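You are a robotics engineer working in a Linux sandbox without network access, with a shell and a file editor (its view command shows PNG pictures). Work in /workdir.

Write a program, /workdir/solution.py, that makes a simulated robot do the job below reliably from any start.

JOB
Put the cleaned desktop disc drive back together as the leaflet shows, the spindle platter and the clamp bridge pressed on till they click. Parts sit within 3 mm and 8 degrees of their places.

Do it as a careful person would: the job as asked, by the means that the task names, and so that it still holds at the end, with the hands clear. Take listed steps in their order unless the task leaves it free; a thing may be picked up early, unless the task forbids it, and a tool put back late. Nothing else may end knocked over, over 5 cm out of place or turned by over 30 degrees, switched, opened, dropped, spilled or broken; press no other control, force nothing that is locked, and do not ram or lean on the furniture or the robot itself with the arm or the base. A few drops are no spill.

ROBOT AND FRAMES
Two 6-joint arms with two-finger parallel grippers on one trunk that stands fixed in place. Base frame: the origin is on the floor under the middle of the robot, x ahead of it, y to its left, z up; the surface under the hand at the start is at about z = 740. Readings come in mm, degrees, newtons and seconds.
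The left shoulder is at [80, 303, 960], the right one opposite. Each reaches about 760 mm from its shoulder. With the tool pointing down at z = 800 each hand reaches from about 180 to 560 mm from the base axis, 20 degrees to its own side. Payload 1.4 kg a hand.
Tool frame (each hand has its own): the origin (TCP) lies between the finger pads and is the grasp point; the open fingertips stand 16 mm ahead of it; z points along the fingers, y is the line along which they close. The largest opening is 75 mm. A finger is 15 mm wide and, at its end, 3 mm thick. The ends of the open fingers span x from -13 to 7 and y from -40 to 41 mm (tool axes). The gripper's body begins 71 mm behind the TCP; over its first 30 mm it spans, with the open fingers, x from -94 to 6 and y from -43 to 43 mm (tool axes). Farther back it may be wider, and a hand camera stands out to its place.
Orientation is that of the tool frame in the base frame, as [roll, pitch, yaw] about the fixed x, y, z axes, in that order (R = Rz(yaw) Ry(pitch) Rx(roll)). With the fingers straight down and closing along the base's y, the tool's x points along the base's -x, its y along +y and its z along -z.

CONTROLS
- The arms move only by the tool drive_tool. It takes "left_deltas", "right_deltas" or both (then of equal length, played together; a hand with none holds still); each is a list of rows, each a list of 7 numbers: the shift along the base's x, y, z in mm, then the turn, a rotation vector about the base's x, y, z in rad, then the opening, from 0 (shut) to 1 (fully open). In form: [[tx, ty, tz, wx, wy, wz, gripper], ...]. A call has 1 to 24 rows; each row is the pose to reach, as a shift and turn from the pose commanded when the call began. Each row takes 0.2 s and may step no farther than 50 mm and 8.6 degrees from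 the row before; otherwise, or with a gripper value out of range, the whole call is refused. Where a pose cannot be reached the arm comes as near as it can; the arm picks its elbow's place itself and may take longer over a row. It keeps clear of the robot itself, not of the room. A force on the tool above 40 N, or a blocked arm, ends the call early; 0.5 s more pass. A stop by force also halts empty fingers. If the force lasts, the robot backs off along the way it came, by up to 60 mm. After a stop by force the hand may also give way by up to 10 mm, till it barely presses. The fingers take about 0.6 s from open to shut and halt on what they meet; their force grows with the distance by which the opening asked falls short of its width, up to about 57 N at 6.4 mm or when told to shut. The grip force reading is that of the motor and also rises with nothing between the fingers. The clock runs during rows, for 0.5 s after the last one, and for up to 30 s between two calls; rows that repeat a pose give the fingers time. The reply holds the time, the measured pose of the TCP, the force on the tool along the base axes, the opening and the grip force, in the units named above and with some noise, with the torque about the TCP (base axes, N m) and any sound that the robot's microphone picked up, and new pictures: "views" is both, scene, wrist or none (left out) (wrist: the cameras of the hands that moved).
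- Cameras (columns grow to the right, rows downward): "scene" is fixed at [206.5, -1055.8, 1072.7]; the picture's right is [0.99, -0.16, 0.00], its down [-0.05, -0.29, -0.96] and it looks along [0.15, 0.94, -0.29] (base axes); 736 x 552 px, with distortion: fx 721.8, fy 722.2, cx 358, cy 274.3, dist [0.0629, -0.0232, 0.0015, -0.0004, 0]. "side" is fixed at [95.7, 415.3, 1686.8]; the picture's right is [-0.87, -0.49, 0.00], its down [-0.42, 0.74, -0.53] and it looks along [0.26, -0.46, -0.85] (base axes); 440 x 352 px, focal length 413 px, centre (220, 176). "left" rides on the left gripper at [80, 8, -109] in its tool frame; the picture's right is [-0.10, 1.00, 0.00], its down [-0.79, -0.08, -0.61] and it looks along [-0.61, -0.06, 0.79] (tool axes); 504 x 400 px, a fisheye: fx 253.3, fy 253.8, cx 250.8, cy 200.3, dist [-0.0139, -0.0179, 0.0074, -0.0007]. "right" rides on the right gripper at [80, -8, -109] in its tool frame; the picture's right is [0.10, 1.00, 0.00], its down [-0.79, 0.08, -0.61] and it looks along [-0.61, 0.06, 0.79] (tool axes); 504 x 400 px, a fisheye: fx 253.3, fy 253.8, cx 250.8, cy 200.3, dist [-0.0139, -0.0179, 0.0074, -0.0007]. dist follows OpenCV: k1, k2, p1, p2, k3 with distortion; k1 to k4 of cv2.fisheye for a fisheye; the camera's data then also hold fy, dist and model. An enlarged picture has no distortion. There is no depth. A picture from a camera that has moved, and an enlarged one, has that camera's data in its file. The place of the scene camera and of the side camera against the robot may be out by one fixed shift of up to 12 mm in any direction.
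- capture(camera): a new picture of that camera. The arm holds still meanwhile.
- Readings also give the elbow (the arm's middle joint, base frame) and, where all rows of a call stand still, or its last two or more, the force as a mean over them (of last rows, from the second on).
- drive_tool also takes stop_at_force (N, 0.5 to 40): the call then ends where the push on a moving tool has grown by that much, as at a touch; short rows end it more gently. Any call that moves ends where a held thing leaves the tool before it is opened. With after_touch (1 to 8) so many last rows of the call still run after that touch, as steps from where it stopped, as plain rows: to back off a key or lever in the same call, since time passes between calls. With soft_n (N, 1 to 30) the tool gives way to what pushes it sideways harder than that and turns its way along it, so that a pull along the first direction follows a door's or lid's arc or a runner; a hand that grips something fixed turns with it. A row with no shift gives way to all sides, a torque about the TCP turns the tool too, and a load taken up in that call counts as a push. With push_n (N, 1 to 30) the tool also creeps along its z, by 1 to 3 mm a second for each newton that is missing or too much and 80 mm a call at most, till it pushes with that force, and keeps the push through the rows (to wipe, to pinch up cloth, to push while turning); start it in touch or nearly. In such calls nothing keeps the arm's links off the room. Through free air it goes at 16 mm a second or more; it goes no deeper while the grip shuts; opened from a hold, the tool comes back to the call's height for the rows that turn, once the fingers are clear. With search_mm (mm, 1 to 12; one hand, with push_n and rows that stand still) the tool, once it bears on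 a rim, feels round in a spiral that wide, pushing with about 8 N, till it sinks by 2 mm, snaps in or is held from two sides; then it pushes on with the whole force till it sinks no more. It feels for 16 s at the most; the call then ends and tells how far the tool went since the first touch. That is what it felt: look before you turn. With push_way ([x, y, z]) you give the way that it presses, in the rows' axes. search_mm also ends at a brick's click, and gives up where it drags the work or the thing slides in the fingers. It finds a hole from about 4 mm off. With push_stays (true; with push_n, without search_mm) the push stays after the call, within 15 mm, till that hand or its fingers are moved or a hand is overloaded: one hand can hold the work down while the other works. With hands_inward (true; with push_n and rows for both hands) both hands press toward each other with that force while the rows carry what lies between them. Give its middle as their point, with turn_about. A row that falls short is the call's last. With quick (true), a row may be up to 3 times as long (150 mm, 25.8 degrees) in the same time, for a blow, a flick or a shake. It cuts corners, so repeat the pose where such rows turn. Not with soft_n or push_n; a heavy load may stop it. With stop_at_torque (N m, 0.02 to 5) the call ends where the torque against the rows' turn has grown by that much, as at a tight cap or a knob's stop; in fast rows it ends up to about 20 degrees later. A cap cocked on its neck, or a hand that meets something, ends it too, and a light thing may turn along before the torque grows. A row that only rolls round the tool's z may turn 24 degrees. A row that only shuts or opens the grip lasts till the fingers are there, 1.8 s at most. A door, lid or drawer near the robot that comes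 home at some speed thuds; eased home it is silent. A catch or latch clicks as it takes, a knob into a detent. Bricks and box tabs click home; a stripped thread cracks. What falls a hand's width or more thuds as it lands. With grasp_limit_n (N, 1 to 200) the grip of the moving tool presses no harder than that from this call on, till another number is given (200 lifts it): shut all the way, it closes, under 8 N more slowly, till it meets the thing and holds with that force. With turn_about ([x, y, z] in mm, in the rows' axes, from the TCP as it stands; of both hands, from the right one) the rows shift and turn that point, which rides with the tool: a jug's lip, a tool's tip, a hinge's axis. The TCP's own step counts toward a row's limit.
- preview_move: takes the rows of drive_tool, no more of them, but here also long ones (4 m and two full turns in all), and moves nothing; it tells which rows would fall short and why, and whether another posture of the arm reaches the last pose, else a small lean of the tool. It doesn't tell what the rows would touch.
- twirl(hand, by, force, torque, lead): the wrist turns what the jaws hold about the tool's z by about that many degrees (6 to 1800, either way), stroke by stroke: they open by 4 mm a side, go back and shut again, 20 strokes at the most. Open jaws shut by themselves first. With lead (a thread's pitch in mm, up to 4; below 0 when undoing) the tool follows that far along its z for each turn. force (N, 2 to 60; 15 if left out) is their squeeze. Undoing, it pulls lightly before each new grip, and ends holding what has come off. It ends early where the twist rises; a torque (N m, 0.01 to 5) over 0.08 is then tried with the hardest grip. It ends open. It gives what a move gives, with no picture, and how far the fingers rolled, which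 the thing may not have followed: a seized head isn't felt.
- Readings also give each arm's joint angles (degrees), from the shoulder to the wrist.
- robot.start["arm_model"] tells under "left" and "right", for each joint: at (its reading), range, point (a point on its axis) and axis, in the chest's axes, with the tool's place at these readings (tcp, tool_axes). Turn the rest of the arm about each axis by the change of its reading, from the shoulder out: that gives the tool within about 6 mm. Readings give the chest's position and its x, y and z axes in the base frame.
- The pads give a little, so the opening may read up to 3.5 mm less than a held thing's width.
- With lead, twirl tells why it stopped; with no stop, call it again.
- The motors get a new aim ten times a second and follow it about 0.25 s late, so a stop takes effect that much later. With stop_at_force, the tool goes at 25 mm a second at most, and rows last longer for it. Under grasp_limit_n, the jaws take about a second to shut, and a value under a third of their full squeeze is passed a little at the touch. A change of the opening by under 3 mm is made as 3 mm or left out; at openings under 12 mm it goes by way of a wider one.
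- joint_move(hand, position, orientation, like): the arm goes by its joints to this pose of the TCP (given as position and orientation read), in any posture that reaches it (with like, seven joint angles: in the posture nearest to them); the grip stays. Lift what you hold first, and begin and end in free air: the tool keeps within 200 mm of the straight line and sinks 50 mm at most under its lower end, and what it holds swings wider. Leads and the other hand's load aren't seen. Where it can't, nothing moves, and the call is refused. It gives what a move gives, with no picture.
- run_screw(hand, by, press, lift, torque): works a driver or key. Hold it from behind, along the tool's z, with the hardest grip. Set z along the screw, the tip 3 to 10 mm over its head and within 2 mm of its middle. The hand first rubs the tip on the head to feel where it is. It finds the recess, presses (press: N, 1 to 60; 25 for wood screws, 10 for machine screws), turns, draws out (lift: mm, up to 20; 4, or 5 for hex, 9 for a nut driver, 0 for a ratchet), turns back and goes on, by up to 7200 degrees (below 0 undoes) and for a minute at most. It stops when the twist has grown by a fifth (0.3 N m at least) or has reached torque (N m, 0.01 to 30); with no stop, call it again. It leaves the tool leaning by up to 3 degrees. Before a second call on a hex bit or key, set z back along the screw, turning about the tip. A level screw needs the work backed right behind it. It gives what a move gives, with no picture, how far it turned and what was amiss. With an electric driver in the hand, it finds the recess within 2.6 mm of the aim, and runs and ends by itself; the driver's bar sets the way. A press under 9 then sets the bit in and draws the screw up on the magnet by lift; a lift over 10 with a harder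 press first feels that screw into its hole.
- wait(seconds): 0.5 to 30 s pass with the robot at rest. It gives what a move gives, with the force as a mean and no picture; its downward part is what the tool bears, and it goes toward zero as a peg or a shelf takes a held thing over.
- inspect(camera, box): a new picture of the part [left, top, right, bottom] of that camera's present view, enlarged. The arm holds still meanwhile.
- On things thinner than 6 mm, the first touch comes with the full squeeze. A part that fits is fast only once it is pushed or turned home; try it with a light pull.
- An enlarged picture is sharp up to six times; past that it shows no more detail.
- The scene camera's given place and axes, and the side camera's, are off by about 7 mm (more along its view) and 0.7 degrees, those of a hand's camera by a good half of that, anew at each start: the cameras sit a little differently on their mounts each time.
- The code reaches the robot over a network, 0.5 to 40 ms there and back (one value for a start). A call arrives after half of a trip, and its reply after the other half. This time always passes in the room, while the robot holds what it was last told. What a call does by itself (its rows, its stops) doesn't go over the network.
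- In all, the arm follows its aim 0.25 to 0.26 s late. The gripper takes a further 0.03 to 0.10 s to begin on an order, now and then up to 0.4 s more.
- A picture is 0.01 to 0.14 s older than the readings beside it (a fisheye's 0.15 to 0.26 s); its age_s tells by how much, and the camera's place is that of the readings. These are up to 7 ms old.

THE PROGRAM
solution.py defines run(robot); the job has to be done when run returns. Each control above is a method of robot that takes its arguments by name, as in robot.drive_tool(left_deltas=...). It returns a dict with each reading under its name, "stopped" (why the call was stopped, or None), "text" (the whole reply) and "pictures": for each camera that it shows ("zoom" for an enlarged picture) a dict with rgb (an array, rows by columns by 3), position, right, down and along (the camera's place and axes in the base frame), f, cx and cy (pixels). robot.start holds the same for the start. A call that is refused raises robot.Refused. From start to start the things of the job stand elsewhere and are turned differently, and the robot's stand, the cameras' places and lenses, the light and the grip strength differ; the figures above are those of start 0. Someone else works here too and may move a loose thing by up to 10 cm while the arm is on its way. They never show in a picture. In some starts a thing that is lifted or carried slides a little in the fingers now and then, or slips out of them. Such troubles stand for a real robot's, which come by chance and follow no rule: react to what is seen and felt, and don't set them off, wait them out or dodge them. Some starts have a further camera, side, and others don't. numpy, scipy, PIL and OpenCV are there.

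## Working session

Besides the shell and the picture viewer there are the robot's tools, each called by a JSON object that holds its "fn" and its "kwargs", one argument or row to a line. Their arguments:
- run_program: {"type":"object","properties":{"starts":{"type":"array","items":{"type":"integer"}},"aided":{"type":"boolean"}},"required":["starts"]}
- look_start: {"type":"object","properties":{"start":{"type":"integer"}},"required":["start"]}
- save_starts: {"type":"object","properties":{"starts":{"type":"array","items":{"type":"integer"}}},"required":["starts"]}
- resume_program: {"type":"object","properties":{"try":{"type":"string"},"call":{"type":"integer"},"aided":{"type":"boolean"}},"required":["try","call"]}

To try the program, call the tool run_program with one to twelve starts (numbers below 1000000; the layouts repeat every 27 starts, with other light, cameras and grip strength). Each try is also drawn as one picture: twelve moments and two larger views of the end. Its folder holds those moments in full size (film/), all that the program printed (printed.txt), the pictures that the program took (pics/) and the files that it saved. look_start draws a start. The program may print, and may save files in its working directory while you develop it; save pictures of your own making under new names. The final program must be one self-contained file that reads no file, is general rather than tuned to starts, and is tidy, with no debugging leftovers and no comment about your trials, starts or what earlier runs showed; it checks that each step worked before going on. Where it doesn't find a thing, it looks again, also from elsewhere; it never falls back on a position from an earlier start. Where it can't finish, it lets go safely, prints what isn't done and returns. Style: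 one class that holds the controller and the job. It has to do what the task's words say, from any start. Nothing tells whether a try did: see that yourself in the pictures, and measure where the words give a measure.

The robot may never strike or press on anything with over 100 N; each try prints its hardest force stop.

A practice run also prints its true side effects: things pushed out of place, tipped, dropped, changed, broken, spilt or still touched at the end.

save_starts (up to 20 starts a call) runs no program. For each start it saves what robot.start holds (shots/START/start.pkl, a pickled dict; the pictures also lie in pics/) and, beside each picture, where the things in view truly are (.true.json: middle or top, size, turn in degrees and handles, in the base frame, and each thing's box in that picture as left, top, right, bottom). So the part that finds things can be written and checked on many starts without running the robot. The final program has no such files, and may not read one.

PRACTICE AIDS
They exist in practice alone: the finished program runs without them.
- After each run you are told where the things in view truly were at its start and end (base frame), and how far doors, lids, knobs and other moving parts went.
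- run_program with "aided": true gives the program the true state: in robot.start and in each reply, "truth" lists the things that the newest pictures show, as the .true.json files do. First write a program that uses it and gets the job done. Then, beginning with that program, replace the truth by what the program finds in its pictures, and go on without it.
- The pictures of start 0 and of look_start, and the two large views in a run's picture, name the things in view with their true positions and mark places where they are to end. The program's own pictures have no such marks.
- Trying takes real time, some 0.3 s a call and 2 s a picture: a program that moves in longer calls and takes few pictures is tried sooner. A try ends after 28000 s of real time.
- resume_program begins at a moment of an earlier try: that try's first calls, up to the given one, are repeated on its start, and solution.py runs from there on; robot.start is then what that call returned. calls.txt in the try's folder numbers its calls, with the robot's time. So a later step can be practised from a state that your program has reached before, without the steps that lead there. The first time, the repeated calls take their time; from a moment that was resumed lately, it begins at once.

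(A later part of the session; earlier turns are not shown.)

```bash
cd /workdir; cat src/a_geom.py src/b_parts.py
```

```text
import functools
import itertools
from types import SimpleNamespace as Record

import cv2
import numpy as np
from scipy import ndimage
from scipy.linalg import block_diag
from scipy.spatial.transform import Rotation


# ---------------------------------------------------------------- rigid poses

def rotation(vector):
    return cv2.Rodrigues(np.asarray(vector, float))[0]


def rotation_vector(matrix):
    if np.trace(matrix) > 2.999:
        skew = matrix - matrix.T
        return np.array([skew[2, 1], skew[0, 2], skew[1, 0]]) / 2
    return Rotation.from_matrix(matrix).as_rotvec()


def pose(position=(0, 0, 0), axes=None, yaw=0.0):
    """4x4 pose from a position and either its axes or a yaw in degrees."""
    matrix = np.eye(4)
    matrix[:3, :3] = rotation([0, 0, np.radians(yaw)]) if axes is None else axes
    matrix[:3, 3] = position
    return matrix


def inverse(matrix):
    return pose(-matrix[:3, :3].T @ matrix[:3, 3], matrix[:3, :3].T)


def apply(matrix, points):
    return np.asarray(points, float) @ matrix[:3, :3].T + matrix[:3, 3]


def nudged(matrix, step):
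    """The pose shifted and turned by a 6-vector given in its own axes."""
    return matrix @ pose(step[:3], rotation(step[3:]))


def step_between(first, second):
    relative = inverse(first) @ second
    return np.r_[relative[:3, 3], rotation_vector(relative[:3, :3])]


def shifted(matrix, shift):
    return pose(matrix[:3, 3] + shift, matrix[:3, :3])


def yaw_of(matrix):
    return np.degrees(np.arctan2(matrix[1, 0], matrix[0, 0]))


def tilt_of(matrix):
    return np.degrees(np.arccos(np.clip(matrix[2, 2], -1, 1)))


def unit(vectors):
    return vectors / (np.linalg.norm(vectors, axis=-1, keepdims=True) + 1e-12)


def spread(shift, turn):
    """Pose covariance from standard deviations in mm and degrees."""
    return np.diag(np.r_[np.ones(3) * shift, np.ones(3) * np.radians(turn)] ** 2)


# ---------------------------------------------------------------- solid models

BLOCK_EDGES = np.array([(0, 1), (1, 2), (2, 3), (3, 0), (4, 5), (5, 6), (6, 7), (7, 4),
                        (0, 4), (1, 5), (2, 6), (3, 7)])
BLOCK_FACES = np.array([(0, 3, 2), (4, 5, 6), (0, 1, 5), (1, 2, 6), (2, 3, 7), (3, 0, 4)])


def block(x, y, z, colour, top_x=None, top_y=None, frame=np.eye(4), edges=True):
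    """A box, tapered where its top face has a span of its own."""
    def face(xs, ys, height):
        (x0, x1), (y0, y1) = sorted(xs), sorted(ys)
        return [(x0, y0, height), (x1, y0, height), (x1, y1, height), (x0, y1, height)]
    corners = face(x, y, z[0]) + face(top_x or x, top_y or y, z[1])
    return Record(corners=apply(frame, corners), colour=colour, edges=edges)


def cone(centre, z, radius, colour, top=None, edges=True):
    """An upright cylinder, or a cone where its top has a radius of its own."""
    shape = (*centre, *z, radius, radius if top is None else top)
    return Record(shape=shape, colour=colour, edges=edges)


def disc(centre, z, radius, colour):
    """A painted circle or the mouth of a hole."""
    return cone(centre, (z - 0.02, z + 0.02), radius, colour)


def model(*solids, grain=0.0):
    """Solids made ready for ray casting; grain is the pitch of any teeth on their edges."""
    blocks = [s for s in solids if hasattr(s, 'corners')]
    cones = [s for s in solids if hasattr(s, 'shape')]
    corners = np.array([s.corners for s in blocks]).reshape(-1, 8, 3)
    a, b, c = (corners[:, BLOCK_FACES[:, i]] for i in range(3))
    normals = unit(np.cross(b - a, c - b))
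    shapes = np.array([s.shape for s in cones], float).reshape(-1, 6)
    points = [corners.reshape(-1, 3)]
    for x, y, z0, z1, r0, r1 in shapes:
        points.append([(x + r * np.cos(t), y + r * np.sin(t), z)
                       for z, r in ((z0, r0), (z1, r1)) for t in np.arange(12) * np.pi / 6])
    points = np.vstack(points)
    low, high = points.min(0), points.max(0)
    return Record(
        normals=normals, offsets=(normals * a).sum(-1), shapes=shapes, points=points, grain=grain,
        colours=np.array([s.colour for s in blocks + cones], float),
        segments=corners[[s.edges for s in blocks]][:, BLOCK_EDGES].reshape(-1, 2, 3),
        outlined=shapes[[s.edges for s in cones]], low=low, high=high, centre=(low + high) / 2,
        radius=np.linalg.norm(points - (low + high) / 2, axis=1).max())


def cast_on_model(body, origin, rays):
    """Distance, solid and surface normal where unit rays first meet a model."""
    index = np.arange(len(rays))
    distances, normals = [], []
    with np.errstate(divide='ignore', invalid='ignore'):
        if len(body.normals):
            slope = (body.normals.reshape(-1, 3) @ rays.T).reshape(-1, 6, len(rays))
            reach = (body.offsets - body.normals @ origin)[:, :, None] / slope
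            entry = np.where(slope < 0, reach, -np.inf)
            enter, leave = entry.max(1), np.where(slope >= 0, reach, np.inf).min(1)
            distances.append(np.where((enter < leave) & (enter > 0), enter, np.inf))
        if len(body.shapes):
            x, y, z0, z1, r0, r1 = body.shapes.T[:, :, None]
            taper = (r1 - r0) / (z1 - z0)
            ox, oy, radius = origin[0] - x, origin[1] - y, r0 + taper * (origin[2] - z0)
            a = rays[:, 0] ** 2 + rays[:, 1] ** 2 - (taper * rays[:, 2]) ** 2
            b = ox * rays[:, 0] + oy * rays[:, 1] - radius * taper * rays[:, 2]
            c = ox ** 2 + oy ** 2 - radius ** 2
            ta, tb = (z0 - origin[2]) / rays[:, 2], (z1 - origin[2]) / rays[:, 2]
            near, far = np.minimum(ta, tb), np.maximum(ta, tb)
            on_cap = (a * near + 2 * b) * near + c <= 0
            side = (-b - np.sqrt(b * b - a * c)) / a
            hit = np.where(on_cap, near, np.where((side > near) & (side < far), side, np.inf))
            distances.append(np.where(hit > 0, hit, np.inf))
    distances = np.vstack(distances)
    solid = distances.argmin(0)
    distance = distances[solid, index]
    normals = np.zeros((len(rays), 3))
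    on_block = (solid < len(body.normals)) & np.isfinite(distance)
    if on_block.any():
        k = solid[on_block]
        normals[on_block] = body.normals[k, entry[k, :, index[on_block]].argmax(1)]
    on_cone = (solid >= len(body.normals)) & np.isfinite(distance)
    if on_cone.any():
        k = solid[on_cone] - len(body.normals)
        outward = unit((origin + rays[on_cone] * distance[on_cone, None])[:, :2] - body.shapes[k, :2])
        normals[on_cone] = np.where(on_cap[k, index[on_cone], None],
                                    -np.sign(rays[on_cone, 2:]) * [0, 0, 1],
                                    unit(np.c_[outward, -taper[k, 0]]))
    return distance, solid, normals


def cast(scene, rays):
    """Distance, log colour and owner seen along rays; scene = [(model, pose in the camera)]."""
    distance = np.full(len(rays), np.inf)
    colour = np.tile(np.array(TABLE_BLUE, float), (len(rays), 1))
    owner = np.full(len(rays), -1)
    for number, (body, place) in enumerate(scene):
        centre = apply(place, body.centre)
        near = np.flatnonzero(centre @ centre - (rays @ centre) ** 2 < (body.radius + 1) ** 2)
        if len(near):
            found, solid, normals = cast_on_model(body, inverse(place)[:3, 3], rays[near] @ place[:3, :3])
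            front = found < distance[near]
            shade = 0.6 + 0.4 * np.abs(normals[front, 2:])
            distance[near[front]] = found[front]
            colour[near[front]] = body.colours[solid[front]] * shade
            owner[near[front]] = number
    return distance, np.log(colour + DARK_LEVEL), owner


def outline(body, eye, spacing):
    """Points and tangents on every edge and silhouette line of a model seen from eye."""
    segments, points, tangents = [body.segments], [], []
    for x, y, z0, z1, r0, r1 in body.outlined:
        for z, r in ((z1, r1), (z0, r0))[:1 + (z1 - z0 > 0.1)]:
            count = int(max(2 * np.pi * r / spacing, 4 * r ** 0.5))
            angle = (np.arange(count) + 0.5) * 2 * np.pi / max(count, 1)
            points.append(np.c_[x + r * np.cos(angle), y + r * np.sin(angle), np.full(count, z)])
            tangents.append(np.c_[-np.sin(angle), np.cos(angle), np.zeros(count)])
        ratio = (r0 + (r1 - r0) / (z1 - z0) * (eye[2] - z0)) / (np.hypot(eye[0] - x, eye[1] - y) + 1e-9)
        if z1 - z0 > 0.5 and abs(ratio) < 1:
            for angle in np.arctan2(eye[1] - y, eye[0] - x) + np.arccos(ratio) * np.array([-1, 1]):
                segments.append([[(x + r * np.cos(angle), y + r * np.sin(angle), z)
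                                  for z, r in ((z0, r0), (z1, r1))]])
    segments = np.vstack(segments)
    run = segments[:, 1] - segments[:, 0]
    counts = np.floor(np.linalg.norm(run, axis=1) / spacing + 0.63).astype(int)
    which = np.repeat(np.arange(len(run)), counts)
    along = (np.arange(len(which)) - np.repeat(np.cumsum(counts) - counts, counts) + 0.5) / counts[which]
    points.append(segments[which, 0] + run[which] * along[:, None])
    tangents.append(unit(run[which]))
    return np.vstack(points), np.vstack(tangents)


# ---------------------------------------------------------------- the drive's parts
# Lengths are in mm. Each model stands on its origin; the chassis has its gears towards -y.

TABLE_Z = 740.0
TABLE_BLUE, PINK = (85, 120, 150), (165, 100, 112)
BLACK, DARK, HOLE = (42, 42, 43), (56, 56, 57), (40, 52, 64)
GREY, STEEL, WHITE, BEIGE = (105, 110, 114), (150, 153, 156), (200, 204, 195), (172, 172, 152)
RED, ORANGE, YELLOW, GOLD = (175, 50, 48), (195, 105, 35), (195, 165, 40), (175, 140, 60)
GREEN, BLUE = (45, 105, 62), (35, 75, 150)

POSTS = [(x, y) for y in (62, -22) for x in (-38, 38)]
GEARS = {'yellow gear': (24, 14, YELLOW), 'red gear': (-2, 10, RED), 'white gear': (-32, 18, WHITE)}
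GEAR_ROW, SPINDLE_ROW = -58.1, -8


def dim(colour, share):
    return tuple(share * np.array(colour))


def pin(centre, foot, shoulder, tip, radius, colour):
    return [cone(centre, (foot, shoulder), radius, colour),
            cone(centre, (shoulder, tip), radius, colour, top=0.6)]


def chassis_model():
    solids = [block((-73, 73), (-85, 85), (0, 1.9), STEEL),
              block((-58.2, 58.2), (-85, -82.2), (1.9, 24.5), BLACK),
              block((-73, 73), (82, 85), (1.9, 29.6), BLACK),
              block((-73, 73), (82, 85), (29.6, 32.5), BLACK, top_y=(84.8, 85))]
    for side in (-1, 1):
        solids.append(block((side * 58.2, side * 73), (-85, 82), (1.9, 25.3), BLACK))
        for span, top in (((-76.1, -62.1), 32.6), ((-28.1, 12), 35.5), ((60, 76), 32.6)):
            solids += [block((side * 65.1, side * 73), span, (25.3, top - 3.5), BLACK),
                       block((side * 65.1, side * 73), span, (top - 3.5, top), BLACK,
                             top_x=(side * 66.8, side * 73))]
        solids += pin((side * 69.5, SPINDLE_ROW - 0.1), 35.5, 39.5, 42.7, 1.7, STEEL)
        solids.append(block((side * 12, side * 24), (-8, 46), (1.9, 2.2), DARK))
        solids += pin((side * 20, 40), 2.2, 6.5, 10.3, 1.7, BLACK)
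    for post in POSTS:
        solids += [cone(post, (1.9, 2.5), 5.45, BLACK)] + pin(post, 2.5, 15.3, 20.2, 2.4, BLACK)
    for x, radius, colour in GEARS.values():
        centre = (x, GEAR_ROW)
        solids += [disc(centre, 1.92, 0.91 * radius, colour), cone(centre, (1.9, 2.5), 4.9, BLACK)]
        solids += pin(centre, 2.5, 16.6, 20.7, 2.0, GREY)
    return model(*solids)


def board_model():
    solids = [block((-26.8, 26.8), (-29.8, 29.8), (0, 1.6), GREEN), block((-13, 13), (-8, 6), (1.6, 8), WHITE),
              block((-9, 9), (14.1, 24.9), (1.6, 3), BLACK), block((-8, 8), (-26, -12), (1.6, 3), BLACK)]
    for x in (-20, 20):
        solids += [disc((x, 20), 1.8, 4.5, WHITE), disc((x, 20), 1.83, 2.3, HOLE)]
    return model(*solids)


def damper_model():
    return model(cone((0, 0), (0, 2.8), 6.25, BLUE), cone((0, 0), (2.8, 5.5), 5.3, BLUE, edges=False),
                 cone((0, 0), (5.5, 8.5), 6.25, BLUE), disc((0, 0), 8.5, 2.8, dim(BLUE, 0.3)))


def gear_model(radius, colour):
    teeth = np.add(dim(colour, 0.5), dim(TABLE_BLUE, 0.35))
    return model(cone((0, 0), (0, 5), radius, teeth), disc((0, 0), 5, radius - 1.3, colour),
                 cone((0, 0), (5, 15), 6.05, colour), disc((0, 0), 15, 2.2, dim(colour, 0.25)), grain=2.3)


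def deck_model():
    solids = [block((-47.8, 47.8), (-50.8, 50.8), (0.6, 1.2), STEEL),
              cone((0, -27), (1.2, 9.05), 13, dim(STEEL, 0.75)), *pin((0, -27), 9.05, 14.3, 16, 1.45, STEEL),
              block((-14, 14), (-4, 40), (1.2, 1.4), DARK),
              block((-22, 22), (-7.9, -5), (1.2, 6.55), BLACK), block((-22, 22), (41.1, 44), (1.2, 6.55), BLACK)]
    solids += [disc((x, y - 19), 1.2, 3.2, HOLE) for x, y in POSTS]
    solids += [block((x - 1.4, x + 1.4), (-5, 41.1), (3, 5.6), STEEL, edges=False) for x in (-17, 17)]
    return model(*solids)


def platter_model():
    return model(cone((0, 0), (0, 7.1), 13.9, dim(BLACK, 0.8)), disc((0, 0), 7.1, 13.4, dim(GREY, 0.8)),
                 disc((0, 0), 7.13, 10.5, BLACK), cone((0, 0), (7.3, 11), 7.5, GOLD, top=5))


def pickup_model():
    return model(block((-22, 22), (-11, 11), (3.5, 8.6), GREY),
                 block((-12, 12), (-10, 10), (0, 3.5), GREY, top_x=(-15, 15), edges=False),
                 block((-7.2, 7.2), (-7.2, 7.2), (8.6, 9.2), BLACK), disc((0, 0), 9.4, 2.9, (70, 150, 205)),
                 block((11.2, 22), (-9.3, 9.3), (8.6, 8.7), ORANGE))


def loader_model():
    plate = (7.4, 13)
    return model(block((-63.6, 63.6), (-84.1, -81.2), (0.8, 19), BEIGE),
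                 block((-25.8, 25.8), (-81.2, -29.3), plate, BEIGE), block((-25.8, 25.8), (65.3, 85), plate, BEIGE),
                 block((-64, -25.8), (-81.2, 85), plate, BEIGE), block((25.8, 64), (-81.2, 85), plate, BEIGE))


def bridge_model():
    solids = [block((-73, 73), (-20, 20), (0.7, 1.5), STEEL), disc((0, 0), 1.5, 14, dim(PINK, 0.8))]
    for side in (-1, 1):
        solids += [block((-62, 62), (side * 18.65, side * 20), (1.5, 7.6), STEEL),
                   disc((side * 69.5, 0), 1.5, 2.3, HOLE)]
    return model(*solids)


def clamp_model():
    return model(cone((0, 0), (0, 3.6), 11, GREY, top=13, edges=False), cone((0, 0), (3.6, 11.1), 16.5, ORANGE),
                 cone((0, 0), (11.1, 12.1), 16.5, ORANGE, top=15.7), disc((0, 0), 12.1, 6, dim(STEEL, 0.85)))


def gripper_model(opening):
    """The fingers and their carriage in the tool's frame."""
    solids = [block((-94, 6.5), (-43, 43), (-101, -56), DARK, edges=False)]
    sections = [(16, -5.7, 2.9), (-10, -24.4, 7.4), (-30, -38.8, 15.4), (-56, -94, 22)]
    for side, ((z1, x1, t1), (z0, x0, t0)) in itertools.product((-1, 1), zip(sections, sections[1:])):
        inner = side * opening / 2
        solids.append(block((x0, 6.5), (inner, inner + side * t0), (z0, z1), DARK,
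                            top_x=(x1, 6.5), top_y=(inner, inner + side * t1), edges=z0 > -50))
    return model(*solids)


def grip(point, across, width, cost=0.0):
    """Where the fingertips reach down to, the yaw of their closing line and the width they meet."""
    return Record(point=np.array(point, float), across=across, width=width, cost=cost)


def kind(name, body, grips, seats, entry=0, turns=(0,), squeeze=30, rests=(0,), base='chassis', clicks=False,
         match=0.7):
    """A kind of part.

    seats: its places on the base part; entry: the height over a seat at which it is still free;
    turns: the yaws at which it looks the same, None if round; rests: heights of its usual supports.
    """
    return Record(name=name, body=body, grips=grips, seats=[pose(seat) for seat in seats], entry=entry,
                  turns=turns, squeeze=squeeze, rests=rests, base=base, clicks=clicks, match=match)


def drive_parts():
    """The chassis and then the kinds of part in the leaflet's order."""
    gears = [kind(name, gear_model(radius, colour), [grip((0, 0, 6.5), 0, 12)], [(x, GEAR_ROW, 2.5)],
                  entry=19, turns=None, squeeze=20, match=0.45) for name, (x, radius, colour) in GEARS.items()]
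    return [
        kind('chassis', chassis_model(), [grip((x, 0, 10), 0, 14.8) for x in (-65.6, 65.6)], [], squeeze=200),
        kind('board', board_model(), [grip((0, -1, 2.8), 0, 26), grip((0, -1, 3.6), 90, 14, cost=0.3)],
             [(0, 20, 2.2)], entry=9, rests=(9, 0)),
        kind('damper', damper_model(), [grip((0, 0, 1.2), 0, 12.5)], [(x, y, 2.5) for x, y in POSTS],
             entry=18.5, turns=None, squeeze=3, match=0.55),
        *gears,
        kind('deck', deck_model(), [grip((0, -27, 2.2), 0, 26), grip((0, -6.5, 2.2), 0, 44, cost=0.5),
                                    grip((0, 18, 2.2), 90, 52, cost=0.5)],
             [(0, 19, 11)], entry=10, squeeze=200, rests=(0, 10)),
        kind('platter', platter_model(), [grip((0, 0, 1.2), 0, 27.8)], [(0, -27, 9.5)],
             entry=7, turns=None, base='deck', clicks=True),
        kind('pickup', pickup_model(), [grip((0, 0, 2.5), 90, 22)], [(0, 18, 2.1)], entry=5, base='deck'),
        kind('loader', loader_model(), [grip((x, y, 8.2), 0, 38.2) for x in (-44.9, 44.9) for y in (25,)],
             [(0, -4, 17.9)], entry=15, squeeze=200, rests=(7, 0)),
        kind('bridge', bridge_model(), [grip((x, 0, 1), 90, 40, cost=abs(x) / 30) for x in (0,)],
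             [(0, SPINDLE_ROW, 35.5)], entry=8, turns=(0, 180), squeeze=40, rests=(9, 0), clicks=True),
        kind('clamp', clamp_model(), [grip((0, 0, 4.8), 0, 33)], [(0, 0, -2.1)],
             entry=10, turns=None, base='bridge'),
    ]
```

```bash
cd /workdir; cat src/c_fit.py src/d_arm.py src/e_space.py
```

```text
# ---------------------------------------------------------------- fitting models to pictures

DARK_LEVEL = 12
COLOUR_METRIC = 2.5 * np.eye(3) - 2.0 / 3


def view_of(picture):
    """An enlarged picture, which has no distortion, made ready for fitting."""
    image = picture['rgb'].astype(np.float32)
    return Record(image=image, smooth=cv2.GaussianBlur(image, (0, 0), 0.7), f=picture['f'],
                  centre=np.array([picture['cx'], picture['cy']]) - 0.5,
                  size=np.array(image.shape[1::-1]), slopes={})


def project(view, points):
    return view.f * points[..., :2] / np.maximum(points[..., 2:], 1) + view.centre


def rays_through(view, pixels):
    return unit(np.c_[(pixels - view.centre) / view.f, np.ones(len(pixels))])


def pixel_normals(view, place, points, tangents):
    pixels = project(view, apply(place, points))
    along = unit(project(view, apply(place, points + 0.1 * tangents)) - pixels)
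    return pixels, np.c_[-along[:, 1], along[:, 0]]


def expected_edges(view, body, place, others, blur=1.0, gap=7.0, margin=0):
    """The edges of a model that should show, with the colour step across each."""
    scale = np.linalg.norm(apply(place, body.centre)) / view.f
    points, tangents = outline(body, inverse(place)[:3, 3], gap * scale)
    pixels, normals = pixel_normals(view, place, points, tangents)
    seen = apply(place, points)
    index = np.flatnonzero(np.all((pixels > 3 - margin) & (pixels < view.size - 4 + margin), 1) & (seen[:, 2] > 20))
    pixels, normals, depth = pixels[index], normals[index], np.linalg.norm(seen[index], axis=1)
    sides = np.vstack([pixels + blur * normals, pixels - blur * normals, pixels])
    distance, colour, owner = cast([(body, place)] + others, rays_through(view, sides))
    distance, owner, colour = distance.reshape(3, -1) - depth, owner.reshape(3, -1), colour.reshape(3, -1, 3)
    step = colour[0] - colour[1]
    slack = (0.25 + 3.5 * blur * depth / view.f) * np.where(owner[:2] == 0, 6, 2)
    shown = (distance[2] > -0.15) & (distance[:2] > -slack).all(0)
    contrast = np.linalg.norm(step @ COLOUR_METRIC, axis=1)
    keep = np.flatnonzero(shown & (contrast > 0.03))
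    return Record(index=index[keep], points=points[index[keep]], tangents=tangents[index[keep]],
                  pixels=pixels[keep], normals=normals[keep], step=step[keep],
                  weight=np.clip(contrast[keep] / 0.5, 0.2, 1), spacing=gap * scale, grain=body.grain / scale)


def slopes_at(view, level):
    """Slopes of the log colour in a picture shrunk level times, padded with zeros."""
    if level not in view.slopes:
        small = cv2.resize(view.image, None, fx=1 / level, fy=1 / level, interpolation=cv2.INTER_AREA)
        small = np.log(cv2.GaussianBlur(small, (0, 0), 0.9) + DARK_LEVEL) @ COLOUR_METRIC.astype(np.float32)
        dy, dx = np.gradient(small, axis=(0, 1))
        view.slopes[level] = np.pad(np.concatenate([dx, dy], 2), ((1, 1), (1, 1), (0, 0)))
    return view.slopes[level]


def best_shift(view, edges, pixels, reach, level):
    """Score and shift at which edges expected at these pixels agree best with the picture."""
    slopes = slopes_at(view, level)
    wanted = unit(edges.step @ COLOUR_METRIC)
    wanted = np.c_[wanted * edges.normals[:, :1], wanted * edges.normals[:, 1:]].astype(np.float32)
    steps = np.arange(-int(reach / level) - 1, int(reach / level) + 2)
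    cells = np.rint((pixels + 0.5) / level + 0.5).astype(int)
    columns = np.clip(cells[:, 0, None] + steps, 0, slopes.shape[1] - 1)
    rows = np.clip(cells[:, 1, None] + steps, 0, slopes.shape[0] - 1)
    patches = slopes.reshape(-1, 6).take(rows[:, :, None] * slopes.shape[1] + columns[:, None, :], axis=0)
    agree = (patches.reshape(len(cells), -1, 6) @ wanted[:, :, None])[..., 0]
    score = edges.weight @ np.clip(agree / 0.1, -0.5, 1) / (edges.weight.sum() + 3)
    row, column = divmod(int(score.argmax()), len(steps))
    return score.max(), level * np.array([steps[column], steps[row]], float)


def edge_candidates(view, edges, pixels, normals, reach):
    """Offsets and merits of the edges that the picture shows along each normal."""
    offsets = np.arange(-reach - 2.0, reach + 2.1, 0.5)
    along = np.c_[normals[:, 1], -normals[:, 0]]
    profile = 0
    asides = np.linspace(-1, 1, 7 if edges.grain else 3) * max(1.2, 0.43 * edges.grain)
    for aside in asides:
        grid = ((pixels + aside * along)[:, None] + offsets[:, None] * normals[:, None]).astype(np.float32)
        profile = profile + cv2.remap(view.smooth, grid, None, cv2.INTER_CUBIC, borderMode=cv2.BORDER_REPLICATE)
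    profile /= len(asides)
    strength = np.linalg.norm(profile[:, 2:] - profile[:, :-2], axis=2)
    before, middle, after = strength[:, 2:-4], strength[:, 3:-3], strength[:, 4:-2]
    step = (np.log(np.maximum(profile[:, 7:-1], 0) + DARK_LEVEL)
            - np.log(np.maximum(profile[:, 1:-7], 0) + DARK_LEVEL)) @ COLOUR_METRIC
    size = np.linalg.norm(step, axis=2)
    likeness = (unit(step) * unit(edges.step @ COLOUR_METRIC)[:, None]).sum(2)
    trust = edges.weight[:, None] ** 2
    merit = size ** 2 / (size ** 2 + 0.12 ** 2) * (trust * np.clip(0.45 + 0.7 * likeness, 0, 1) + (1 - trust) * 0.8)
    merit *= (middle >= before) & (middle > after) & (middle > 1.5)
    vertex = 0.25 * (before - after) / np.minimum(before - 2 * middle + after, -1e-6)
    return offsets[4:-4] + np.clip(vertex, -0.5, 0.5), merit


def pixel_jacobian(view, place, points, normals):
    """How far a small step of the pose moves each point along its picture normal."""
    seen = apply(place, points)
    pull = np.c_[normals, -(normals * seen[:, :2]).sum(1) / seen[:, 2]] * (view.f / seen[:, 2:])
    pull = pull @ place[:3, :3]
    return np.c_[pull, np.cross(points, pull)]


def refine(view, body, place, prior, covariance, others, reach):
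    """Pull a pose onto the picture's edges; gives the pose, its information and the match."""
    stiffness = np.linalg.inv(covariance)
    for reach in [r for r in (reach, reach / 2) if r > 3.5] + [3, 2]:
        edges = expected_edges(view, body, place, others, blur=max(1.0, reach / 5))
        if len(edges.points) < 8:
            return None
        pixels, normals = edges.pixels, edges.normals
        offsets, merit = edge_candidates(view, edges, pixels, normals, reach)
        rows = np.arange(len(pixels))
        scale = view.f / np.linalg.norm(apply(place, body.centre))
        share = edges.weight * min(1.0, 60 / edges.weight.sum())
        for width in reach * np.array([0.6, 0.45, 0.35, 0.3]):
            moved = ((project(view, apply(place, edges.points)) - pixels) * normals).sum(1)
            miss = offsets - moved[:, None]
            belief = merit * np.exp(-0.5 * (miss / width) ** 2)
            chosen = belief.argmax(1)
            miss, belief = miss[rows, chosen], belief[rows, chosen]
            weight = share * belief / (belief + 0.25) / (0.3 ** 2 + (0.07 * scale) ** 2 + (0.4 * width) ** 2)
            jacobian = pixel_jacobian(view, place, edges.points, normals)
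            information = jacobian.T @ (jacobian * weight[:, None])
            pull = jacobian.T @ (weight * miss)
            step = np.linalg.solve(information + stiffness, pull + stiffness @ step_between(place, prior))
            place = nudged(place, step)
    found = merit[rows, chosen] * np.exp(-0.5 * (miss / (0.9 + 0.08 * scale)) ** 2)
    sight = np.r_[edges.points.mean(0) - inverse(place)[:3, 3], 0, 0, 0]
    vague = (0.04 + 0.25 / scale + 0.04 * body.grain) / np.linalg.norm(edges.points.std(0))
    bias = spread(0.1, 0.1 + np.degrees(vague)) + np.outer(sight, sight) * vague ** 2
    return Record(place=place, bias=bias, information=information, pull=pull - information @ step, edges=edges,
                  match=edges.weight @ np.minimum(found / 0.6, 1) / edges.weight.sum(),
                  support=edges.weight.sum(), miss=miss, weight=weight, normals=normals)


def rough_fits(view, body, prior, covariance, others):
    """Scored poses from a coarse search over the ways in which the prior may be wrong."""
    points = outline(body, inverse(prior)[:3, 3], body.radius / 10)[0]
    seen = apply(prior, points)
    points = points[(np.abs(project(view, seen) / view.size - 0.5) < 0.6).all(1) & (seen[:, 2] > 30)]
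    if len(points) < 4:
        return []
    values, vectors = np.linalg.eigh(covariance)
    root = vectors * np.sqrt(np.maximum(values, 0))
    motion = np.stack([pixel_jacobian(view, prior, points, np.tile(axis, (len(points), 1))) @ root
                       for axis in np.eye(2)], 1)
    slide = motion.mean(0)
    _, warps, ways = np.linalg.svd((motion - slide).reshape(-1, 6) / np.sqrt(len(points)), full_matrices=False)
    reach = 3 * np.linalg.norm(slide, 2)
    size = np.linalg.norm(project(view, apply(prior, points)).std(0))
    if reach < 4 and warps[0] < 1.5:
        return [Record(score=0, start=prior, reach=4)]
    for level in range(1, 9):
        counts = np.minimum(np.rint(0.8 * warps[:3] / level), 3).astype(int)
        if (reach < 13 * level and np.prod(2 * counts + 1) <= 9) or size < 9 * (level + 1):
            break
    reach = min(reach, 24 * level)
    edges = expected_edges(view, body, prior, others, 1.2 * level, max(5.0, size / 6), reach / 2)
    if len(edges.points) < 8:
        return []
    starts = []
    for guess in itertools.product(*(range(-n, n + 1) for n in counts)):
        guess = np.array(guess) * 2.5 * level / warps[:3]
        if guess @ guess < 9:
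            place = nudged(prior, root @ (guess @ ways[:3]))
            pixels = project(view, apply(place, edges.points))
            middle = (pixels - edges.pixels).mean(0)
            score, shift = best_shift(view, edges, pixels - middle, reach, level)
            start = shifted(place, np.r_[shift - middle, 0] * apply(place, edges.points)[:, 2].mean() / view.f)
            starts.append(Record(score=score - 0.004 * guess @ guess, start=start,
                                 reach=np.clip(2.5 * level + 1, 4, 14)))
    return sorted(starts, key=lambda start: -start.score)[:2]


def fit(view, body, prior, covariance, others=(), yaws=(0,)):
    """Find a model near a prior pose in the camera's frame, trying it at the given extra yaws."""
    others, starts = list(others), []
    for yaw in yaws:
        turn = np.kron(np.eye(2), pose(yaw=yaw)[:3, :3])
        guess = prior @ pose(yaw=yaw), turn.T @ covariance @ turn
        starts += [(start, guess) for start in rough_fits(view, body, *guess, others)]
    starts.sort(key=lambda entry: -entry[0].score)
    fits = [refine(view, body, start.start, *guess, others, start.reach)
            for start, guess in starts[:4] if start.score >= starts[0][0].score - 0.07]
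    return max((f for f in fits if f), key=lambda f: f.match, default=None)


# ---------------------------------------------------------------- arms

JOINTS = [0, 1, 3, 4, 5, 6]
# An arm's unknown errors: joint zeros, joint gains, sag, its base, play at the tool, the camera's mount.
ZEROS, GAINS, SAG, BASE, PLAY, MOUNT = (slice(a, b) for a, b in zip((0, 6, 12, 15, 21, 27), (6, 12, 15, 21, 27, 33)))
ARM_DOUBTS = np.r_[np.radians([2, 2, 2, 4, 3, 3]), np.radians([1.0] * 6), np.radians([0.5] * 3),
                   [3, 3, 4], np.radians([0.2] * 3), [1.5] * 3, np.radians([0.35] * 3), [4.5] * 3, np.radians([0.5] * 3)]
MIDDLE_POSTURE = np.radians([0, 40, 75, 55, 90, 0])


def turns_about(axis, angles):
    """A stack of poses that turn about the x, y or z axis (0, 1, 2)."""
    poses = np.tile(np.eye(4), (*np.shape(angles), 1, 1))
    i, j = (axis + 1) % 3, (axis + 2) % 3
    poses[..., i, i] = poses[..., j, j] = np.cos(angles)
    poses[..., j, i], poses[..., i, j] = np.sin(angles), -np.sin(angles)
    return poses


def links_of(description, chest):
    """Link lengths and joint limits from the robot's description of an arm."""
    base, shoulder, elbow, wrist, swing, roll = np.array(description['point'])[JOINTS] + chest
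    at, axis = np.radians(description['at'])[JOINTS], np.array(description['axis'][5])
    centre = swing + axis * ((roll - swing) @ axis)
    forearm = wrist - elbow
    return Record(base=np.r_[base[:2], shoulder[2]], shoulder=np.linalg.norm((shoulder - base)[:2]),
                  upper=np.linalg.norm(elbow - shoulder), fore=np.linalg.norm(forearm),
                  bend=at[1] + at[2] - np.arccos(unit(forearm)[2]), wrist=np.linalg.norm(centre - wrist),
                  hand=np.array(description['tool_axes']) @ (description['tcp'] + chest - centre),
                  limits=np.radians(description['range'])[JOINTS])


def link_spans(links, joints):
    """The outward and upward spans of the upper arm, the forearm and the wrist."""
    slopes = np.cumsum(joints[..., 1:4], -1) - [0, links.bend, 0]
    lengths = [links.upper, links.fore, links.wrist]
    return np.sin(slopes) * lengths, np.cos(slopes) * lengths


def forward(links, joints):
    """Tool poses for joint angles, one or a stack of them."""
    out, up = link_spans(links, joints)
    tool = (turns_about(1, joints[..., 1:4].sum(-1)) @ turns_about(0, np.pi / 2 - joints[..., 4])
            @ turns_about(2, -joints[..., 5]))
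    tool[..., 0, 3], tool[..., 2, 3] = links.shoulder + out.sum(-1), up.sum(-1)
    return pose(links.base) @ turns_about(2, -joints[..., 0]) @ tool @ pose(links.hand)


def backward(links, tools):
    """Joint angles that come nearest to tool poses, and the reach in mm that is left over."""
    wrist = pose(-links.base) @ tools @ pose(-links.hand)
    swing = -np.arctan2(wrist[..., 1, 3], wrist[..., 0, 3])
    wrist = turns_about(2, swing) @ wrist
    pitch = np.arctan2(wrist[..., 0, 2], wrist[..., 2, 2]) % (2 * np.pi)
    out = wrist[..., 0, 3] - links.shoulder - links.wrist * np.sin(pitch)
    up = wrist[..., 2, 3] - links.wrist * np.cos(pitch)
    span = np.hypot(out, up)
    fold = np.arccos(np.clip((span ** 2 - links.upper ** 2 - links.fore ** 2) / (2 * links.upper * links.fore), -1, 1))
    lift = np.arctan2(out, up) - np.arctan2(links.fore * np.sin(fold), links.upper + links.fore * np.cos(fold))
    joints = np.stack([swing, lift, fold + links.bend, pitch - lift - fold - links.bend,
                       np.arccos(np.clip(-wrist[..., 1, 2], -1, 1)),
                       -np.arctan2(wrist[..., 1, 0], wrist[..., 1, 1])], -1)
    return joints, links.upper + links.fore - span


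def joint_errors(arm, joints, errors):
    levers = np.cumsum(link_spans(arm.links, joints)[0][..., ::-1], -1)[..., ::-1] / 400
    offsets = errors[ZEROS] + errors[GAINS] * (joints - MIDDLE_POSTURE)
    offsets[..., 1:4] += errors[SAG] * levers
    return offsets


def base_error(arm, errors):
    return nudged(pose(arm.links.base), errors[BASE]) @ pose(-arm.links.base)


def tool_at(arm, joints, errors=None):
    """Where the tool truly is at these joint readings."""
    errors = arm.errors if errors is None else errors
    tool = forward(arm.links, joints + joint_errors(arm, joints, errors))
    return nudged(base_error(arm, errors) @ tool, errors[PLAY])


def joints_for(arm, tools):
    """The joint readings at which the tool truly has these poses, and the reach left over."""
    true, spare = backward(arm.links, nudged(inverse(base_error(arm, arm.errors)) @ tools, -arm.errors[PLAY]))
    joints = true - joint_errors(arm, true, arm.errors)
    joints = true - joint_errors(arm, joints, arm.errors)
    return joints, np.minimum(spare, span_left(arm.links, joints))


def span_left(links, joints):
    fold = np.maximum(joints[..., 2] - links.bend, 0)
    return links.upper + links.fore - np.hypot(links.upper + links.fore * np.cos(fold), links.fore * np.sin(fold))


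def posture_cost(arm, tools):
    """How awkward these tool poses are for an arm; infinite where it cannot hold them."""
    joints, spare = joints_for(arm, tools)
    both = np.stack([joints, joints + joint_errors(arm, joints, arm.errors)])
    margin = np.degrees(np.minimum(both - arm.links.limits[:, 0], arm.links.limits[:, 1] - both)).min(0)
    margin[..., 2] = np.inf
    across = -arm.side * tools[..., 1, 3]
    cost = ((np.maximum(0, 1 - margin / 20) ** 2).sum(-1) * 2 + np.maximum(0, 1 - spare / 35) ** 2 * 2
            + 0.15 * joints[..., 5] ** 2 + 1.0 * (joints[..., 4] - np.pi / 2) ** 2
            + np.maximum(0, across / 100) ** 2 * 0.5)
    return np.where((margin.min(-1) > 4) & (spare > 3) & (across < 170), cost, np.inf)


def fisheye_pixels(lens, points):
    across = np.hypot(points[:, 0], points[:, 1]) + 1e-9
    angle = np.minimum(np.arctan2(across, points[:, 2]), 1.4)
    bent = angle * np.polyval([*lens['dist'][::-1], 1], angle ** 2)
    return points[:, :2] * (bent / across)[:, None] * [lens['f'], lens['fy']] + [lens['cx'], lens['cy']]


def camera_place(picture):
    axes = np.c_[picture['right'], picture['down'], picture['along']]
    return pose(picture['position'], Rotation.from_matrix(axes).as_matrix())


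def read_tool(reply, hand):
    axes = Rotation.from_euler('xyz', reply[hand + '_orientation'], degrees=True).as_matrix()
    return pose(reply[hand + '_position'], axes)


def adjoint(matrix):
    """Turns a small step given in a pose's own axes into the same step in the outer frame."""
    axes = matrix[:3, :3]
    return np.block([[axes, np.cross(matrix[:3, 3], axes.T).T], [np.zeros((3, 3)), axes]])


# ---------------------------------------------------------------- room for the gripper

TIGHT, ROOMY, WIDE = 1.5, 5.0, 13.0
FINGER_GAP, HOVER = 4.5, 32.0
TILTS = (-10, 0, 10, 20, 28, 35, 41, 46, 50)
DOWNWARD = pose(axes=np.diag([-1.0, 1.0, -1.0]))


def reliefs_of(body):
    """Height maps of a model with 1 mm cells, widened by each of the three margins."""
    corner = np.floor(body.low[:2]) - WIDE - 2
    x, y = np.mgrid[corner[0]:body.high[0] + WIDE + 3, corner[1]:body.high[1] + WIDE + 3]
    rays = unit(np.c_[x.ravel(), y.ravel(), np.full(x.size, -1e5)])
    drops = np.concatenate([cast_on_model(body, np.array([0, 0, 1e5]), part)[0] * -part[:, 2]
                            for part in np.array_split(rays, len(rays) // 2000 + 1)])
    heights = np.maximum(1e5 - drops, -1e3).reshape(x.shape).astype(np.float32)
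    return Record(corner=corner, maps={margin: cv2.dilate(heights, round_mask(margin)) for margin in (TIGHT, ROOMY, WIDE)})


def round_mask(radius):
    steps = np.arange(-int(radius), int(radius) + 1)
    return (np.hypot(steps, steps[:, None]) <= radius).astype(np.uint8)


def cell_values(grid, cells):
    cells = np.rint(cells).astype(int)
    return grid[np.clip(cells[..., 0], 0, grid.shape[0] - 1), np.clip(cells[..., 1], 0, grid.shape[1] - 1)]


def gaps_over(reliefs, place, points, margin):
    """How far points are above a part that stands at this place."""
    local = apply(inverse(place), points)
    return local[..., 2] - cell_values(reliefs.maps[margin], local[..., :2] - reliefs.corner)


@functools.lru_cache(maxsize=None)
def gripper_points(opening):
    """Points on the underside of the gripper and its camera, in the tool's frame."""
    points = []
    for z in np.r_[15.5:-12:-3, -16:-51:-6]:
        back = np.interp(-z, [-16, 30, 50], [-6, -52, -94])
        thick = np.interp(-z, [-16, 10, 30, 50], [2.9, 7.4, 15.4, 21])
        for x in np.linspace(back, 6, 4 if z > 15 else 3):
            points += [(x, side * (opening / 2 + t), z) for side in (-1, 1) for t in (0, thick)]
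    points += [(x, y, -53) for x in np.linspace(-96, 8, 8) for y in np.linspace(-60, 60, 9)]
    points += [(80 + 0.79 * v - 0.61 * w, u, -109 + 0.61 * v + 0.79 * w)
               for u in np.linspace(-32, 32, 5) for v in (-22, 0, 22) for w in (-24, 0)]
    return np.array(points)


def tool_for_grip(grip, yaw, tilt):
    """The tool's pose on a part, leaning by tilt degrees about the closing line."""
    sine, cosine = np.sin(np.radians(tilt)), np.cos(np.radians(tilt))
    corner = 6.5 * np.sign(tilt) * (1 - max(0, 1 - abs(tilt) / 45) / cosine)
    ahead = corner * cosine - 16 * sine
    below = 16 * cosine + 6.5 * abs(sine) - 0.8 * abs(sine * cosine)
    return pose(grip.point, yaw=yaw) @ pose((ahead, 0, below), rotation([0, -np.radians(tilt), 0])) @ DOWNWARD


def grasps_of(kind):
    """All grasps of a kind of part, and the families of those that hold it in the same way."""
    grasps, families = [], {}
    for number, grip in enumerate(kind.grips):
        opening = min(75.0, grip.width + 2 * FINGER_GAP)
        points = np.vstack([gripper_points(opening), gripper_points(grip.width + 4)[:60]])
        for tilt, turn in itertools.product(TILTS, range(0, 360, 180 if kind.turns else 12)):
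            tool = tool_for_grip(grip, grip.across + 90 + turn, tilt)
            if gaps_over(kind.reliefs, np.eye(4), apply(tool, gripper_points(opening)), TIGHT).min() > 0:
                families.setdefault((number, tilt, turn if kind.turns else 0), []).append(len(grasps))
                grasps.append(Record(tool=tool, points=apply(tool, points), tilt=tilt, width=grip.width,
                                     level=grip.point[2], opening=opening, cost=grip.cost + ((tilt - 5) / 35) ** 2))
    return grasps, [np.array(family) for family in families.values()]


def levelled(place, height):
    """The pose stood upright at a height."""
    return pose((*place[:2, 3], height), yaw=yaw_of(place))


def thinned(tools, shift=22, turn=6.5):
    """Few enough of a path's poses to drive it at a good pace."""
    kept = [tools[0]]
    for tool, ahead in zip(tools[1:], tools[2:]):
        step = step_between(kept[-1], ahead)
        if np.linalg.norm(step[:3]) > shift or np.degrees(np.linalg.norm(step[3:])) > turn:
            kept.append(tool)
    return kept + [tools[-1]]
```

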